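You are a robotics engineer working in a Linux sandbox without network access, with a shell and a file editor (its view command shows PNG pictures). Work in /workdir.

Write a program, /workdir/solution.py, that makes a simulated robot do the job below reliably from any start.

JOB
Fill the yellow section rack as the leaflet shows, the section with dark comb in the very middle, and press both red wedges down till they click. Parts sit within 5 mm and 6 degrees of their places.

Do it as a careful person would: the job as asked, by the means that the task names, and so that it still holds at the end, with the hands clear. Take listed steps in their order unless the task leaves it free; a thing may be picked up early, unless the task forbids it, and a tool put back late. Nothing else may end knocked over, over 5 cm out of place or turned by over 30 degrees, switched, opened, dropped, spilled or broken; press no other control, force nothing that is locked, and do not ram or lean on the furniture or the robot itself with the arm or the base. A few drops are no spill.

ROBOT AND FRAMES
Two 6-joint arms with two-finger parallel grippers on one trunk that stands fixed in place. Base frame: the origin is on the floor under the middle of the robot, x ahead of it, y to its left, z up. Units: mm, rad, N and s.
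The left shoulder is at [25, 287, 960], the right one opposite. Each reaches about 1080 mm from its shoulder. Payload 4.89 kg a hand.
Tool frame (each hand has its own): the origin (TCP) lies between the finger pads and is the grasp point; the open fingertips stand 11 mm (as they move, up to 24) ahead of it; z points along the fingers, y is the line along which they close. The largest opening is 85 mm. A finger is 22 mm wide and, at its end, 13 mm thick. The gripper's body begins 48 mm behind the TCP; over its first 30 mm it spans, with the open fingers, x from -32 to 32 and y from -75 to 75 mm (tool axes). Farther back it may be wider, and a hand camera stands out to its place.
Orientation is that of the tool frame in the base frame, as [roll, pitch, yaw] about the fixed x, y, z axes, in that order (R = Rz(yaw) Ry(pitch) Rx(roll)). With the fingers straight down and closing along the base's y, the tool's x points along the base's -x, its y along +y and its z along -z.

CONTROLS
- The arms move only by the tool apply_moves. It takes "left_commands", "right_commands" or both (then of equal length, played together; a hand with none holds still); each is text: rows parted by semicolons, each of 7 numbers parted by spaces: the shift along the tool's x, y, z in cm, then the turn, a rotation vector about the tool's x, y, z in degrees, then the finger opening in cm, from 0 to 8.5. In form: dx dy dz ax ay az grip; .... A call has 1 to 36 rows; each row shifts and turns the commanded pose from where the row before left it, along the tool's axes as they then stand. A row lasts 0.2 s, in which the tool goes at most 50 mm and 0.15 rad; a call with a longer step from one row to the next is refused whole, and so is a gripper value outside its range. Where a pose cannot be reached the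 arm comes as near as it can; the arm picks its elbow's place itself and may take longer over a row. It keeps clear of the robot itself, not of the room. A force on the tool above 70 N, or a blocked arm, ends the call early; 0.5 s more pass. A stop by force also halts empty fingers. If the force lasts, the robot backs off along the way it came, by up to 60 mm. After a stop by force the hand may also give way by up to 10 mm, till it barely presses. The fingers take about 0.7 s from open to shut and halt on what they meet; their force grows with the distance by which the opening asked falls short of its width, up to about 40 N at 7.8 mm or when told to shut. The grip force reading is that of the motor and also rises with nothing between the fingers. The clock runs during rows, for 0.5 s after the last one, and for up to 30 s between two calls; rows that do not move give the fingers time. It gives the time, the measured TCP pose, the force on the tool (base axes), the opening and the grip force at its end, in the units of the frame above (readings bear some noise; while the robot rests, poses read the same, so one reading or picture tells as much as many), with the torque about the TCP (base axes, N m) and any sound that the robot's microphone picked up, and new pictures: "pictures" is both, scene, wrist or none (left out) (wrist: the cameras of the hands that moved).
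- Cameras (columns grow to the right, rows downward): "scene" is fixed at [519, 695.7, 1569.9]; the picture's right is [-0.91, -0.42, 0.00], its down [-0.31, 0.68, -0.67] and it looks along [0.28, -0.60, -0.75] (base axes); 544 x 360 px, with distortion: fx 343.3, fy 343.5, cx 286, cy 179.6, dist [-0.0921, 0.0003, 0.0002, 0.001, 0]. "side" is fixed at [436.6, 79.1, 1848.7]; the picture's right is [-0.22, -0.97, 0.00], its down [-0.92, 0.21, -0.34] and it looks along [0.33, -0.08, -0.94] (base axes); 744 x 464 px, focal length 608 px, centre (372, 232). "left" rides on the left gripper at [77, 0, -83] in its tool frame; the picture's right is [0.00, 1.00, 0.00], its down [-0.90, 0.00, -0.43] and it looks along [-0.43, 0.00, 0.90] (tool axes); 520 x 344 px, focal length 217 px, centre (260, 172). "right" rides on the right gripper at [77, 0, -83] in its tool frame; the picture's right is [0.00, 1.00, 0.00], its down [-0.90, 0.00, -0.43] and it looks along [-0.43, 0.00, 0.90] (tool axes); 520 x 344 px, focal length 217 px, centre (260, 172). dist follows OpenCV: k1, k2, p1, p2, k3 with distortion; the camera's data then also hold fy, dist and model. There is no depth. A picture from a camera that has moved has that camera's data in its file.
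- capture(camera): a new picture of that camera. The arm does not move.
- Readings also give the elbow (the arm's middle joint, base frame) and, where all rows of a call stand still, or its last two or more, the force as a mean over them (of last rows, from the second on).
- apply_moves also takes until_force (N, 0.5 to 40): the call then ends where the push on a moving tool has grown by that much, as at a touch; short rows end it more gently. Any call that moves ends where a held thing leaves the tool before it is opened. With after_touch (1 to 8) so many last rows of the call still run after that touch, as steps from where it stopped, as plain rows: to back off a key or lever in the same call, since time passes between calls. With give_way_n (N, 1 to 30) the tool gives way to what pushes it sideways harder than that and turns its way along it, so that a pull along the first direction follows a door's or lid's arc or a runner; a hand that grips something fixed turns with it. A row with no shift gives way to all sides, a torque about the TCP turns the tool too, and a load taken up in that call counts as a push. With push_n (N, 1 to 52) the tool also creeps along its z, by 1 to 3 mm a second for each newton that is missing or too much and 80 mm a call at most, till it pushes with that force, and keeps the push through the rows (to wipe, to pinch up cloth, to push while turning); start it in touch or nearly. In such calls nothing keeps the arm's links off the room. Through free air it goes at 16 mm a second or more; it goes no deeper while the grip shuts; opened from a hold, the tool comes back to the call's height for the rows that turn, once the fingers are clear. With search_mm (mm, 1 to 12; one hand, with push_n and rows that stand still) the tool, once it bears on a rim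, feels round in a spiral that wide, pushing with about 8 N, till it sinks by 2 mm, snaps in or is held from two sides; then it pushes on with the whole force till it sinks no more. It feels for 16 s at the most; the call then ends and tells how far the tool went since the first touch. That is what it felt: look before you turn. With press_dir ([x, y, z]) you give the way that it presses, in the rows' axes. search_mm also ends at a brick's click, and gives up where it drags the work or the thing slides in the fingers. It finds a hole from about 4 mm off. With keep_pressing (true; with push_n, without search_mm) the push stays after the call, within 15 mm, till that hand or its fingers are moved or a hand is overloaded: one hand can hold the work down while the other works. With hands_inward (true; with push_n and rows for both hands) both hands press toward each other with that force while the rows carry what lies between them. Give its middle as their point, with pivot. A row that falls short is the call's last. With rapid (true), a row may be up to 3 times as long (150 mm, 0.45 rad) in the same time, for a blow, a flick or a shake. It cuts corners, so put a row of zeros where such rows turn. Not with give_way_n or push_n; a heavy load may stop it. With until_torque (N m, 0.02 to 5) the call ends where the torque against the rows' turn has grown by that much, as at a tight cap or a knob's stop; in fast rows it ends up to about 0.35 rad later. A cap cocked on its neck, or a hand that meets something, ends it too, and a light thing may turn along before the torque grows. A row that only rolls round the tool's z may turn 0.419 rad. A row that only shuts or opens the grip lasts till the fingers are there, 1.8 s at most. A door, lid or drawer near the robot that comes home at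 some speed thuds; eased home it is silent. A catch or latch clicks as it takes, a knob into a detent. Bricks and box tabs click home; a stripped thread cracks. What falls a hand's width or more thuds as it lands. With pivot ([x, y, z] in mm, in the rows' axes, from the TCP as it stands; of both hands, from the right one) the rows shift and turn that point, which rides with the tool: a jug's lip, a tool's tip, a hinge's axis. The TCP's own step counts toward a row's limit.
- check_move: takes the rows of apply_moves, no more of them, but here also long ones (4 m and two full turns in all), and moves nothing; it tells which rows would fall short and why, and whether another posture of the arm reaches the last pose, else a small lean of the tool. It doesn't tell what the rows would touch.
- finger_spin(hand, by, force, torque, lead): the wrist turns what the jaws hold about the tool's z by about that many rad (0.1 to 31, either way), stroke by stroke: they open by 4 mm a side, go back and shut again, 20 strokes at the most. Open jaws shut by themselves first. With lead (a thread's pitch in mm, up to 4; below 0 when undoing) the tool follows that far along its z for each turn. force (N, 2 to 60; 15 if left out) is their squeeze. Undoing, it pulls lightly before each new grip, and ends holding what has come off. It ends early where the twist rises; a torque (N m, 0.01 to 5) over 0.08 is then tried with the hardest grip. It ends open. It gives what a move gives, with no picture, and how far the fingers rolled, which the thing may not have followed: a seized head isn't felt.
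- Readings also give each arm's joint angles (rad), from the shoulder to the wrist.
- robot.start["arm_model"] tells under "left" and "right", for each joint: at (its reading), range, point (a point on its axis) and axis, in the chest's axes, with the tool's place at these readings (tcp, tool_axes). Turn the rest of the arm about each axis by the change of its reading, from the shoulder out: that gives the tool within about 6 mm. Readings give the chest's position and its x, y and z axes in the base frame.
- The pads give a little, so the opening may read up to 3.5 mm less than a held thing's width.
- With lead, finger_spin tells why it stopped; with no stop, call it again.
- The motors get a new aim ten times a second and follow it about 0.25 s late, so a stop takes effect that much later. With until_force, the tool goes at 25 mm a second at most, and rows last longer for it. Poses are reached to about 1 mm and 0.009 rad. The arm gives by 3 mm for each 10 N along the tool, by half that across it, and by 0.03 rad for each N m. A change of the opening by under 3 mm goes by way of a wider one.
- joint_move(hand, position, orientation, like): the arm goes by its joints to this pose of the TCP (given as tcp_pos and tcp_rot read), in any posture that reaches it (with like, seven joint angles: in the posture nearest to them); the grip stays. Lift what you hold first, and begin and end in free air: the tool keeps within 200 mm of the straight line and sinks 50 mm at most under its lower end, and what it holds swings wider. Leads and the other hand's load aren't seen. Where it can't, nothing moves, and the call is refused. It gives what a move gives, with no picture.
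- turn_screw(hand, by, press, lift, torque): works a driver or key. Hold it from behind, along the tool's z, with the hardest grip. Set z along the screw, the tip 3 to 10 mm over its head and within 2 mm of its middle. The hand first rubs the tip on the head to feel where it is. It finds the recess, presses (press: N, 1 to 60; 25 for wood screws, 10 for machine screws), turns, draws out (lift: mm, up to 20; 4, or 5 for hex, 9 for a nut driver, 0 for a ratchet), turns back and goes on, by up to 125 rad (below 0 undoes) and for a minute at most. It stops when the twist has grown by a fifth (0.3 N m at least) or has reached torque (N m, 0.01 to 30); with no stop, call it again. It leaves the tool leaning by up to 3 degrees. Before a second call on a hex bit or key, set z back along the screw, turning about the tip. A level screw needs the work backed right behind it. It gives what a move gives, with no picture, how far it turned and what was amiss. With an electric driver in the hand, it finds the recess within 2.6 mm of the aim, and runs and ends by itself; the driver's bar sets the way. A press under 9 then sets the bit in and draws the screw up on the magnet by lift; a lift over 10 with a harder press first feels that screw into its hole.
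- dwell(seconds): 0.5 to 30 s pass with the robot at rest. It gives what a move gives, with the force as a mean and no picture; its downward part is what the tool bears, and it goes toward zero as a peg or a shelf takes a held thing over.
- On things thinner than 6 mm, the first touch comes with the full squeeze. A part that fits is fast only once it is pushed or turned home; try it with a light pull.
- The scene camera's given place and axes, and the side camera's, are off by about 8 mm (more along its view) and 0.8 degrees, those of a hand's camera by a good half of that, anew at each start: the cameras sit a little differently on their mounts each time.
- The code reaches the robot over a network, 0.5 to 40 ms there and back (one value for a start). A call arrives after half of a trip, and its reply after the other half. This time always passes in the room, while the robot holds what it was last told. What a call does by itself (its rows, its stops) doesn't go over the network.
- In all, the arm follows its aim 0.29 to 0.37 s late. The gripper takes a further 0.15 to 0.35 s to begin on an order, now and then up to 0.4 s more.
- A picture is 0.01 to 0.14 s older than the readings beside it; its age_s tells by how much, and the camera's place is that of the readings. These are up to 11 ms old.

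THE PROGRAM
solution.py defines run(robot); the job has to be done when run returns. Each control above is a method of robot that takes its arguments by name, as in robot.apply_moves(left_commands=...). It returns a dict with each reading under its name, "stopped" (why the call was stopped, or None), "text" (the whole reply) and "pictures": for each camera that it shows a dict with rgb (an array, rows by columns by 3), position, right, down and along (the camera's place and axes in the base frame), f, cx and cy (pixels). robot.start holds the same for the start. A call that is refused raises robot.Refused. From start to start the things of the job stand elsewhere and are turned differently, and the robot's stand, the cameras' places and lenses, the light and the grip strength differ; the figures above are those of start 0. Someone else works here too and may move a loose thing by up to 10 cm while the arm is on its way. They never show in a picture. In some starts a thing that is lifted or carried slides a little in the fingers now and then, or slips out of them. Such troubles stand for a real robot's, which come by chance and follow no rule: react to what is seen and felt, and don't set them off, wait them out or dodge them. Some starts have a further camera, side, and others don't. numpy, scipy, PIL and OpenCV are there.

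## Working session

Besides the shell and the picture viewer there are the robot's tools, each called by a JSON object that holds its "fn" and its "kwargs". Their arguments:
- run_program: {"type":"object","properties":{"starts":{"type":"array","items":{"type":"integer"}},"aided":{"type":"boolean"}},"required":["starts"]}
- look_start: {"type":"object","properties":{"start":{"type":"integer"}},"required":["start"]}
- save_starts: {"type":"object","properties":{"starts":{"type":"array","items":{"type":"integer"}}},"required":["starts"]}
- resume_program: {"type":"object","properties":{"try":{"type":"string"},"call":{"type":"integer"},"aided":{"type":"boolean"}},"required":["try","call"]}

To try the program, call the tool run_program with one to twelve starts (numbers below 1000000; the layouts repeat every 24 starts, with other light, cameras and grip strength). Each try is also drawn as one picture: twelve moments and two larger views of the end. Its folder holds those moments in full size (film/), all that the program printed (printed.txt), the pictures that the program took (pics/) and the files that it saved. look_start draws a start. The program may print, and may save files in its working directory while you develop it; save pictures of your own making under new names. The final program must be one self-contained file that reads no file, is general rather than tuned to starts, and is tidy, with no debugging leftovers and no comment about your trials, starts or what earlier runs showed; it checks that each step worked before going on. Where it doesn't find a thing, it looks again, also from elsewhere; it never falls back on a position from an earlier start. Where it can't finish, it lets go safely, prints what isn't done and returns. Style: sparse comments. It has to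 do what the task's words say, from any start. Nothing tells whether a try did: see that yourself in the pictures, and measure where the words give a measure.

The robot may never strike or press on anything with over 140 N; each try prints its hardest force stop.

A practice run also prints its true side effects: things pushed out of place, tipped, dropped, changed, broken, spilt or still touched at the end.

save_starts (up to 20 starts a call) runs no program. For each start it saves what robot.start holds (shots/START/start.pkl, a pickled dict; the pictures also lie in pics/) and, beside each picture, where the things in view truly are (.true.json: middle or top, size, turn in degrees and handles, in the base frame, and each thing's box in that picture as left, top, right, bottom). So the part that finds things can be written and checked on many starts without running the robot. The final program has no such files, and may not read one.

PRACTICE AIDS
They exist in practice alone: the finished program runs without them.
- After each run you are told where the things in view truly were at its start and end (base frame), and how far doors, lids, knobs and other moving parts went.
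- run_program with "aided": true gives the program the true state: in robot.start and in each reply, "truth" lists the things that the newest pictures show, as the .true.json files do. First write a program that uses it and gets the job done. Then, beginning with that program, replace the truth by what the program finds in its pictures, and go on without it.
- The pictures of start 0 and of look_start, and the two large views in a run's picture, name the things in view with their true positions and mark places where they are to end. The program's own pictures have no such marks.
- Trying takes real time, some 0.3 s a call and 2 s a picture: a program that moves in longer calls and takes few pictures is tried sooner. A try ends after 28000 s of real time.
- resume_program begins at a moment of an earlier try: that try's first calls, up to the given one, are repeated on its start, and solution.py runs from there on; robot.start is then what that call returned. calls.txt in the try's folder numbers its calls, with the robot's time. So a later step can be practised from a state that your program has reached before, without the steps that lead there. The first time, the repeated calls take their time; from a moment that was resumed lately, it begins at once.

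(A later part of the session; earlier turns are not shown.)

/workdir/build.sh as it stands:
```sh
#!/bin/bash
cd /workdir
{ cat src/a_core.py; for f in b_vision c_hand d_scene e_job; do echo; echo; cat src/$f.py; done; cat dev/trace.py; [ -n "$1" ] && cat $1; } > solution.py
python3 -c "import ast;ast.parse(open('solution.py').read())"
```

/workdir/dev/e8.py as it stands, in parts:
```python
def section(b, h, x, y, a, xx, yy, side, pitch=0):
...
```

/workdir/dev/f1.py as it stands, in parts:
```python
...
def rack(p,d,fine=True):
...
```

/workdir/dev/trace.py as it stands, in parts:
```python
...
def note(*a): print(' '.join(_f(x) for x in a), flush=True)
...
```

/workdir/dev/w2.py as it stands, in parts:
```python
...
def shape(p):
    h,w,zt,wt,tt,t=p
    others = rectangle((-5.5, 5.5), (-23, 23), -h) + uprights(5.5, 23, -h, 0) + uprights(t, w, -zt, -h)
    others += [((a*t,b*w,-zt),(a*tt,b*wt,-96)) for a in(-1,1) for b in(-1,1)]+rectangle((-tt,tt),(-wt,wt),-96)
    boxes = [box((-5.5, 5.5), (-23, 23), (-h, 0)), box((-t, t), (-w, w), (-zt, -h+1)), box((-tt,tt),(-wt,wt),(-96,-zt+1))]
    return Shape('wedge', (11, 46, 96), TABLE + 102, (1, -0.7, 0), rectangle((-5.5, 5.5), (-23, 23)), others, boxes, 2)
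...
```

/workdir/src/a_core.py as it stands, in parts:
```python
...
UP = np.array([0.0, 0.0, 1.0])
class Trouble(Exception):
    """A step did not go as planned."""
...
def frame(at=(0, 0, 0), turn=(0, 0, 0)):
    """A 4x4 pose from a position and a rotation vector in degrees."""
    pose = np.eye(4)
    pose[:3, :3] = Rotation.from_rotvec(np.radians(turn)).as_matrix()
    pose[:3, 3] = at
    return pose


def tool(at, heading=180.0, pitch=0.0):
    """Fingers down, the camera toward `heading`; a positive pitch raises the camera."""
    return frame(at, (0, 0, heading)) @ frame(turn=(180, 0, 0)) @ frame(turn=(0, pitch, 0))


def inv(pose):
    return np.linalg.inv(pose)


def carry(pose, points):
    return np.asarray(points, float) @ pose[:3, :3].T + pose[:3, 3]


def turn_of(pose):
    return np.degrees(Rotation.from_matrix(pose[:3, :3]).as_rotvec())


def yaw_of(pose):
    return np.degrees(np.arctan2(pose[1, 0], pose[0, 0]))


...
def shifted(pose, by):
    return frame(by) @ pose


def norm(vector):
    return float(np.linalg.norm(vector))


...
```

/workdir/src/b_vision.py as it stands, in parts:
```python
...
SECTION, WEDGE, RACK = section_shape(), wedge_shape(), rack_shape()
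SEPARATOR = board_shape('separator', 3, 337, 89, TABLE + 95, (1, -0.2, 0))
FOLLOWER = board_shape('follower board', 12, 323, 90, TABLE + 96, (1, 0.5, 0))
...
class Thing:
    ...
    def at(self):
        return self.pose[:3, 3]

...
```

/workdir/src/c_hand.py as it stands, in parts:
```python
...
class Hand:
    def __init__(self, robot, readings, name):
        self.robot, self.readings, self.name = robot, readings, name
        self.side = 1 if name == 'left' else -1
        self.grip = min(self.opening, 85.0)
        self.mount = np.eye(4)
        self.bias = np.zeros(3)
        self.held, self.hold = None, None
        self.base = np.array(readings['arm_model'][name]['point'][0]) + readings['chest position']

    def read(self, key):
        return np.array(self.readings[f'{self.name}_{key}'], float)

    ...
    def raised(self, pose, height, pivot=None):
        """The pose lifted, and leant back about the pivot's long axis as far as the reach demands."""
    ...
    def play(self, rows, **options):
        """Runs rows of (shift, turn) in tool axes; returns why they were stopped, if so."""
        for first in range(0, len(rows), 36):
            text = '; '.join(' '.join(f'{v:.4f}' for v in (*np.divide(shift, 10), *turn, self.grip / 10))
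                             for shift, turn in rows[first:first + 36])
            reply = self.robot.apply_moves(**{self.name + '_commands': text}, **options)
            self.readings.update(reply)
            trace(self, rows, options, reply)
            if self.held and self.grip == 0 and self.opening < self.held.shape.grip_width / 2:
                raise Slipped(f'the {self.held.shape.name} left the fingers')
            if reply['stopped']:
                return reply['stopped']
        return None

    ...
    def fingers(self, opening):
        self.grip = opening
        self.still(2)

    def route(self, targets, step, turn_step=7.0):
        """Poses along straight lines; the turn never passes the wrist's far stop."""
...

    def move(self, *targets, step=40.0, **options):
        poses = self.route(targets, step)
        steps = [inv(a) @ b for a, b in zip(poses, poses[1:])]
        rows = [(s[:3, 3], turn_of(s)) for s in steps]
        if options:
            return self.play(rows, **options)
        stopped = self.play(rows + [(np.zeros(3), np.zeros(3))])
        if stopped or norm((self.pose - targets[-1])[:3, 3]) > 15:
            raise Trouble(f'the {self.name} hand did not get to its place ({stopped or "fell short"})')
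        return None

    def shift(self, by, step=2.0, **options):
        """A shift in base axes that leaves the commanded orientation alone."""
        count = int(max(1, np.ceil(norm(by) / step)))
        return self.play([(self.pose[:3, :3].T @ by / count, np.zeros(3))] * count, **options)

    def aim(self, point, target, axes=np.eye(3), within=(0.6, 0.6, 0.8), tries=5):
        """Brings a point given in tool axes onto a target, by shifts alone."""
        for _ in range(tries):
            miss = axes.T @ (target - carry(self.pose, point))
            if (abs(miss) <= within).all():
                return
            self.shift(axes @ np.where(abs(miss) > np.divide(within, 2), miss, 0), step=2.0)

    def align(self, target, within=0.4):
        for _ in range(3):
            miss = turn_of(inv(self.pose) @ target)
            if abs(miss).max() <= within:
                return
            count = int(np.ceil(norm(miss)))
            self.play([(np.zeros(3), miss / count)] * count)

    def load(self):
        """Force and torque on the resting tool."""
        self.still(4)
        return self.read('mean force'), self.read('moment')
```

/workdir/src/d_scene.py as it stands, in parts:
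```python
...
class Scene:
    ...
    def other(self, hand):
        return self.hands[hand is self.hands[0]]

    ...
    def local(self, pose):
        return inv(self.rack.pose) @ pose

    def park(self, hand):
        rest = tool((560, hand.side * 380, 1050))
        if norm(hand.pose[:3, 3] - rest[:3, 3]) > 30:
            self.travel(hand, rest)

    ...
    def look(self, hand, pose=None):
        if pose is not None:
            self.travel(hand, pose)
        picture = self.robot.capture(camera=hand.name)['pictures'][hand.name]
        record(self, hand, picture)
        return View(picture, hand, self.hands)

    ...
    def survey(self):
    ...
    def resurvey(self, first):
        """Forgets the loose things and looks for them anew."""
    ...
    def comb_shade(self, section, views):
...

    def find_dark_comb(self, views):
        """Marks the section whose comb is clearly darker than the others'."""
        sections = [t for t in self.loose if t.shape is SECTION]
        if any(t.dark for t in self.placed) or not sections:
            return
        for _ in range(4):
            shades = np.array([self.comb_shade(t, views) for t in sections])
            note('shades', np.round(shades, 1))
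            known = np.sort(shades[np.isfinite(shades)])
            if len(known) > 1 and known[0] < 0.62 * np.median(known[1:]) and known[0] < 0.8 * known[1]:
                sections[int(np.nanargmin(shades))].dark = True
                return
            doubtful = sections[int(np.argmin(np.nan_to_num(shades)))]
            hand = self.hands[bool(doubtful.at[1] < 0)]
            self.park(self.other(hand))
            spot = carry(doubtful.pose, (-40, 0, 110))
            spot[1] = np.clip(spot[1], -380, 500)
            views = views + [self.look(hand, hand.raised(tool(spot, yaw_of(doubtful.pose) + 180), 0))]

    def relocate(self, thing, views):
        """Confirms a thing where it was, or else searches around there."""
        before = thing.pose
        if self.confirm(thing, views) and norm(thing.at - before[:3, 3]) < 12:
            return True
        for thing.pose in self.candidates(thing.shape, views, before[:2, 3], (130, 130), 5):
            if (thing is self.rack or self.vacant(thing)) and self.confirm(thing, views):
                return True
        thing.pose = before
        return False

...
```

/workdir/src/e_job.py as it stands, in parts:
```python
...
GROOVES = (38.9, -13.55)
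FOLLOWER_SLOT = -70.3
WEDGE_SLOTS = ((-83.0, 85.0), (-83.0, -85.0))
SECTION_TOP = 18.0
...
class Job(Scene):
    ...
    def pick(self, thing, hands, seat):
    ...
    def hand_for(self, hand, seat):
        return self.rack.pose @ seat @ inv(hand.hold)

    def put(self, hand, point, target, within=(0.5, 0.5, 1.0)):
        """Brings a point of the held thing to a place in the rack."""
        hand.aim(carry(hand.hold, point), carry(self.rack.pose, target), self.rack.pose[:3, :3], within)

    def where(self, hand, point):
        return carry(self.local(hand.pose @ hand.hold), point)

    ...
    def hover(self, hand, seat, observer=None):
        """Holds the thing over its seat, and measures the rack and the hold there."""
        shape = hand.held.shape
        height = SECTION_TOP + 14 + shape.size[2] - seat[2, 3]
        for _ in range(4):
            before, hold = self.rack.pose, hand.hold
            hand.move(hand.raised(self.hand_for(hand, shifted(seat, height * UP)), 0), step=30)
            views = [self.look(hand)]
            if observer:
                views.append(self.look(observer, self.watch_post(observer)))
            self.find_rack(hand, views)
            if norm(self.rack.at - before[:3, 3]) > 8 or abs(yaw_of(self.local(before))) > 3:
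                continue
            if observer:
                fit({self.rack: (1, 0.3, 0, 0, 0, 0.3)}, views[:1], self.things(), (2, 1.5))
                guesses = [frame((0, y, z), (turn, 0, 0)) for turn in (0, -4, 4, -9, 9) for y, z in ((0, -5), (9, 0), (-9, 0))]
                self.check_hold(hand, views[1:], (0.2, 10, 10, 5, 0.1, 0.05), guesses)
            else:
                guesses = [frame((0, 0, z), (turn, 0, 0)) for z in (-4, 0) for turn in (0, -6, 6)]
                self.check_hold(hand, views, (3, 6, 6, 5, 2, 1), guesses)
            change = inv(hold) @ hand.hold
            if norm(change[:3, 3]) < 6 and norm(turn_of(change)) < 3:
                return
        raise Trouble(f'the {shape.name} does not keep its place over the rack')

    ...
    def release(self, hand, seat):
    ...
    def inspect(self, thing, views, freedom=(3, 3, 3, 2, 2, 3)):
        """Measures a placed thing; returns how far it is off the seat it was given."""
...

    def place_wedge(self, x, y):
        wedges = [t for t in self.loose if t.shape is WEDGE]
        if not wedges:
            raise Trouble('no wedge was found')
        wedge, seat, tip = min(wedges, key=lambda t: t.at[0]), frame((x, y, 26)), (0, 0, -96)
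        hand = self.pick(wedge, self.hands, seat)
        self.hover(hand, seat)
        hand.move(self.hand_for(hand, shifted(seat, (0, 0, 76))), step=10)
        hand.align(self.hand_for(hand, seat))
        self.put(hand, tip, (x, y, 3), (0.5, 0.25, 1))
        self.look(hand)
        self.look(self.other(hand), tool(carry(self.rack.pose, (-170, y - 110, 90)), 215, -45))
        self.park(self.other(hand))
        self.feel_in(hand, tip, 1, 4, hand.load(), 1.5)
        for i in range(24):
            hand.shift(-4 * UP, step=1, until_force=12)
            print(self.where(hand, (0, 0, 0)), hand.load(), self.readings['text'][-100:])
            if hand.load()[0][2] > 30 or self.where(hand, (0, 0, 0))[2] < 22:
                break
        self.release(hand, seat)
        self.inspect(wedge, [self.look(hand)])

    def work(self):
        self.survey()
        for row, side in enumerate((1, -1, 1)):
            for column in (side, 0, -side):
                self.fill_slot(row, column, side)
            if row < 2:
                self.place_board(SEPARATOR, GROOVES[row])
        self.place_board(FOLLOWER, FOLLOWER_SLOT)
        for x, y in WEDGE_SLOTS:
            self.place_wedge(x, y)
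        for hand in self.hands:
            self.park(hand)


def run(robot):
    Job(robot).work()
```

```bash
cd /workdir; python3 - <<'E'
def sub(f,a,b):
    s=open(f).read(); assert s.count(a)==1,(f,a,s.count(a)); open(f,'w').write(s.replace(a,b))
def between(f,a,b,new):
    s=open(f).read(); i=s.index(a); j=s.index(b,i) if b else len(s); open(f,'w').write(s[:i]+new+s[j:])
H='src/c_hand.py'; D='src/d_scene.py'; J='src/e_job.py'
sub(H,"        self.held, self.hold = None, None\n","        self.held, self.hold = None, None\n        self.heard = ''\n")
sub(H,"            self.readings.update(reply)\n","            self.readings.update(reply)\n            self.heard += str(reply.get('heard') or '')\n")
between(H,"    def move(self","    def shift(",'''    def move(self, *targets, step=40.0, **options):
        for goals in (targets, targets[-1:]):
            poses = self.route(goals, step)
            steps = [inv(a) @ b for a, b in zip(poses, poses[1:])]
            rows = [(s[:3, 3], turn_of(s)) for s in steps]
            if options:
                return self.play(rows, **options)
            stopped = self.play(rows + [(np.zeros(3), np.zeros(3))])
            miss = norm((self.pose - targets[-1])[:3, 3])
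            if stopped or not 6 < miss < 30:
                break
        if stopped or miss > 15:
            raise Trouble(f'the {self.name} hand did not get to its place ({stopped or "fell short"})')
        return None

''')
between(D,"    def find_dark_comb","    def relocate",'''    def face_view(self, section, attempt):
        hand = self.hands[bool(section.at[1] < 0)]
        self.park(self.other(hand))
        back, inward, pitch = ((50, 0, -30), (20, 70, -20), (80, -20, -40))[attempt % 3]
        spot = carry(section.pose, (-back, -hand.side * inward, 100))
        spot[1] = np.clip(spot[1], -380, 500)
        hand.grip = 85
        return self.look(hand, hand.raised(tool(spot, np.clip(yaw_of(section.pose), -40, 40) + 180, pitch), 0))

    def find_dark_comb(self, views):
        """Marks the section whose comb is clearly darker than the others'."""
        sections = [t for t in self.loose if t.shape is SECTION]
        if any(t.dark for t in self.placed) or len(sections) < 2:
            return
        looks = np.zeros(len(sections), int)
        for _ in range(7):
            shades = np.array([self.comb_shade(t, views) for t in sections])
            note('shades', np.round(shades, 1))
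            order = np.argsort(shades)
            hidden = np.flatnonzero(np.isnan(shades) & (looks < 2))
            if not len(hidden) and shades[order[0]] < min(0.75 * shades[order[1]], 0.6 * np.nanmedian(shades)):
                sections[order[0]].dark = True
                return
            doubtful = hidden[0] if len(hidden) else min(order[:2], key=lambda i: looks[i])
            views = views + [self.face_view(sections[doubtful], looks[doubtful])]
            looks[doubtful] += 1

''')
sub(J,"WEDGE_SLOTS = ((-83.0, 85.0), (-83.0, -85.0))","WEDGE_SLOTS = ((-83.6, 85.0), (-83.6, -85.0))\nWEDGE_TOP = 24.5")
sub(J,"(3, 6, 6, 5, 2, 1), guesses","(3, 6, 6, 5, 1.5, 1), guesses")
between(J,"    def place_wedge",None,'''    def place_wedge(self, x, y):
        wedges = [t for t in self.loose if t.shape is WEDGE]
        if not wedges:
            raise Trouble('no wedge was found')
        wedge, seat, tip = min(wedges, key=lambda t: t.at[0]), frame((x, y, WEDGE_TOP)), (0, 0, -96)
        hand = self.pick(wedge, self.hands, seat)
        self.hover(hand, seat)
        hand.move(self.hand_for(hand, shifted(seat, (0, 0, 78))), step=10)
        hand.align(self.hand_for(hand, seat))
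        self.put(hand, tip, (x, y, 4), (0.5, 0.4, 1))
        for i in range(22):
            hand.shift(-(8 if i < 7 else 3) * UP, step=2, until_force=8)
            f = hand.load()[0]
            note('W', np.round(self.where(hand, (0, 0, 0)), 1), f, hand.heard)
            if f[2] > 14 or self.where(hand, (0, 0, 0))[2] < 24:
                break
        top = self.where(hand, (0, 0, 0))[2]
        self.release(hand, seat)
        wedge.seat = shifted(seat, (top - WEDGE_TOP) * UP)
        self.inspect(wedge, [self.look(hand)])
        hand.fingers(0)
        hand.aim((0, 0, 24.2), carry(self.rack.pose, (x, y, top + 4)))
        for i in range(30):
            hand.shift(-2 * UP, step=1, until_force=10)
            f = hand.load()[0]
            z = carry(self.local(hand.pose), (0, 0, 24.2))
            note('P', np.round(z, 1), f, hand.heard)
            if f[2] > 50 or z[2] < 19:
                break
        hand.shift(70 * UP, step=10)
        hand.fingers(85)
        wedge.seat = seat
        self.inspect(wedge, [self.look(hand)])

    def recover(self):
        for hand in self.hands:
            if hand.held and hand.opening < hand.held.shape.grip_width / 2:
                hand.held = None
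                hand.fingers(40)
                hand.move(hand.raised(hand.pose, 60))
                self.look(hand)
                self.resurvey(hand)
                return
        if any(hand.held for hand in self.hands):
            raise SystemExit('trouble while holding')
        self.resurvey(self.hands[0])

    def work(self):
        self.survey()
        steps = []
        for row, side in enumerate((1, -1, 1)):
            steps += [(self.fill_slot, row, column, side) for column in (side, 0, -side)]
            steps += [(self.place_board, SEPARATOR, GROOVES[row]) if row < 2 else (self.place_board, FOLLOWER, FOLLOWER_SLOT)]
        steps += [(self.place_wedge, x, y) for x, y in WEDGE_SLOTS]
        for step, *arguments in steps:
            for attempt in range(3):
                try:
                    step(*arguments)
                    break
                except Trouble as trouble:
                    note('TROUBLE', trouble)
                    if attempt == 2:
                        raise
                    self.recover()
        for hand in self.hands:
            self.park(hand)


def run(robot):
    Job(robot).work()
    print('.\\n' * 700)
''')
E
./build.sh
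```

```text
(no output)
```

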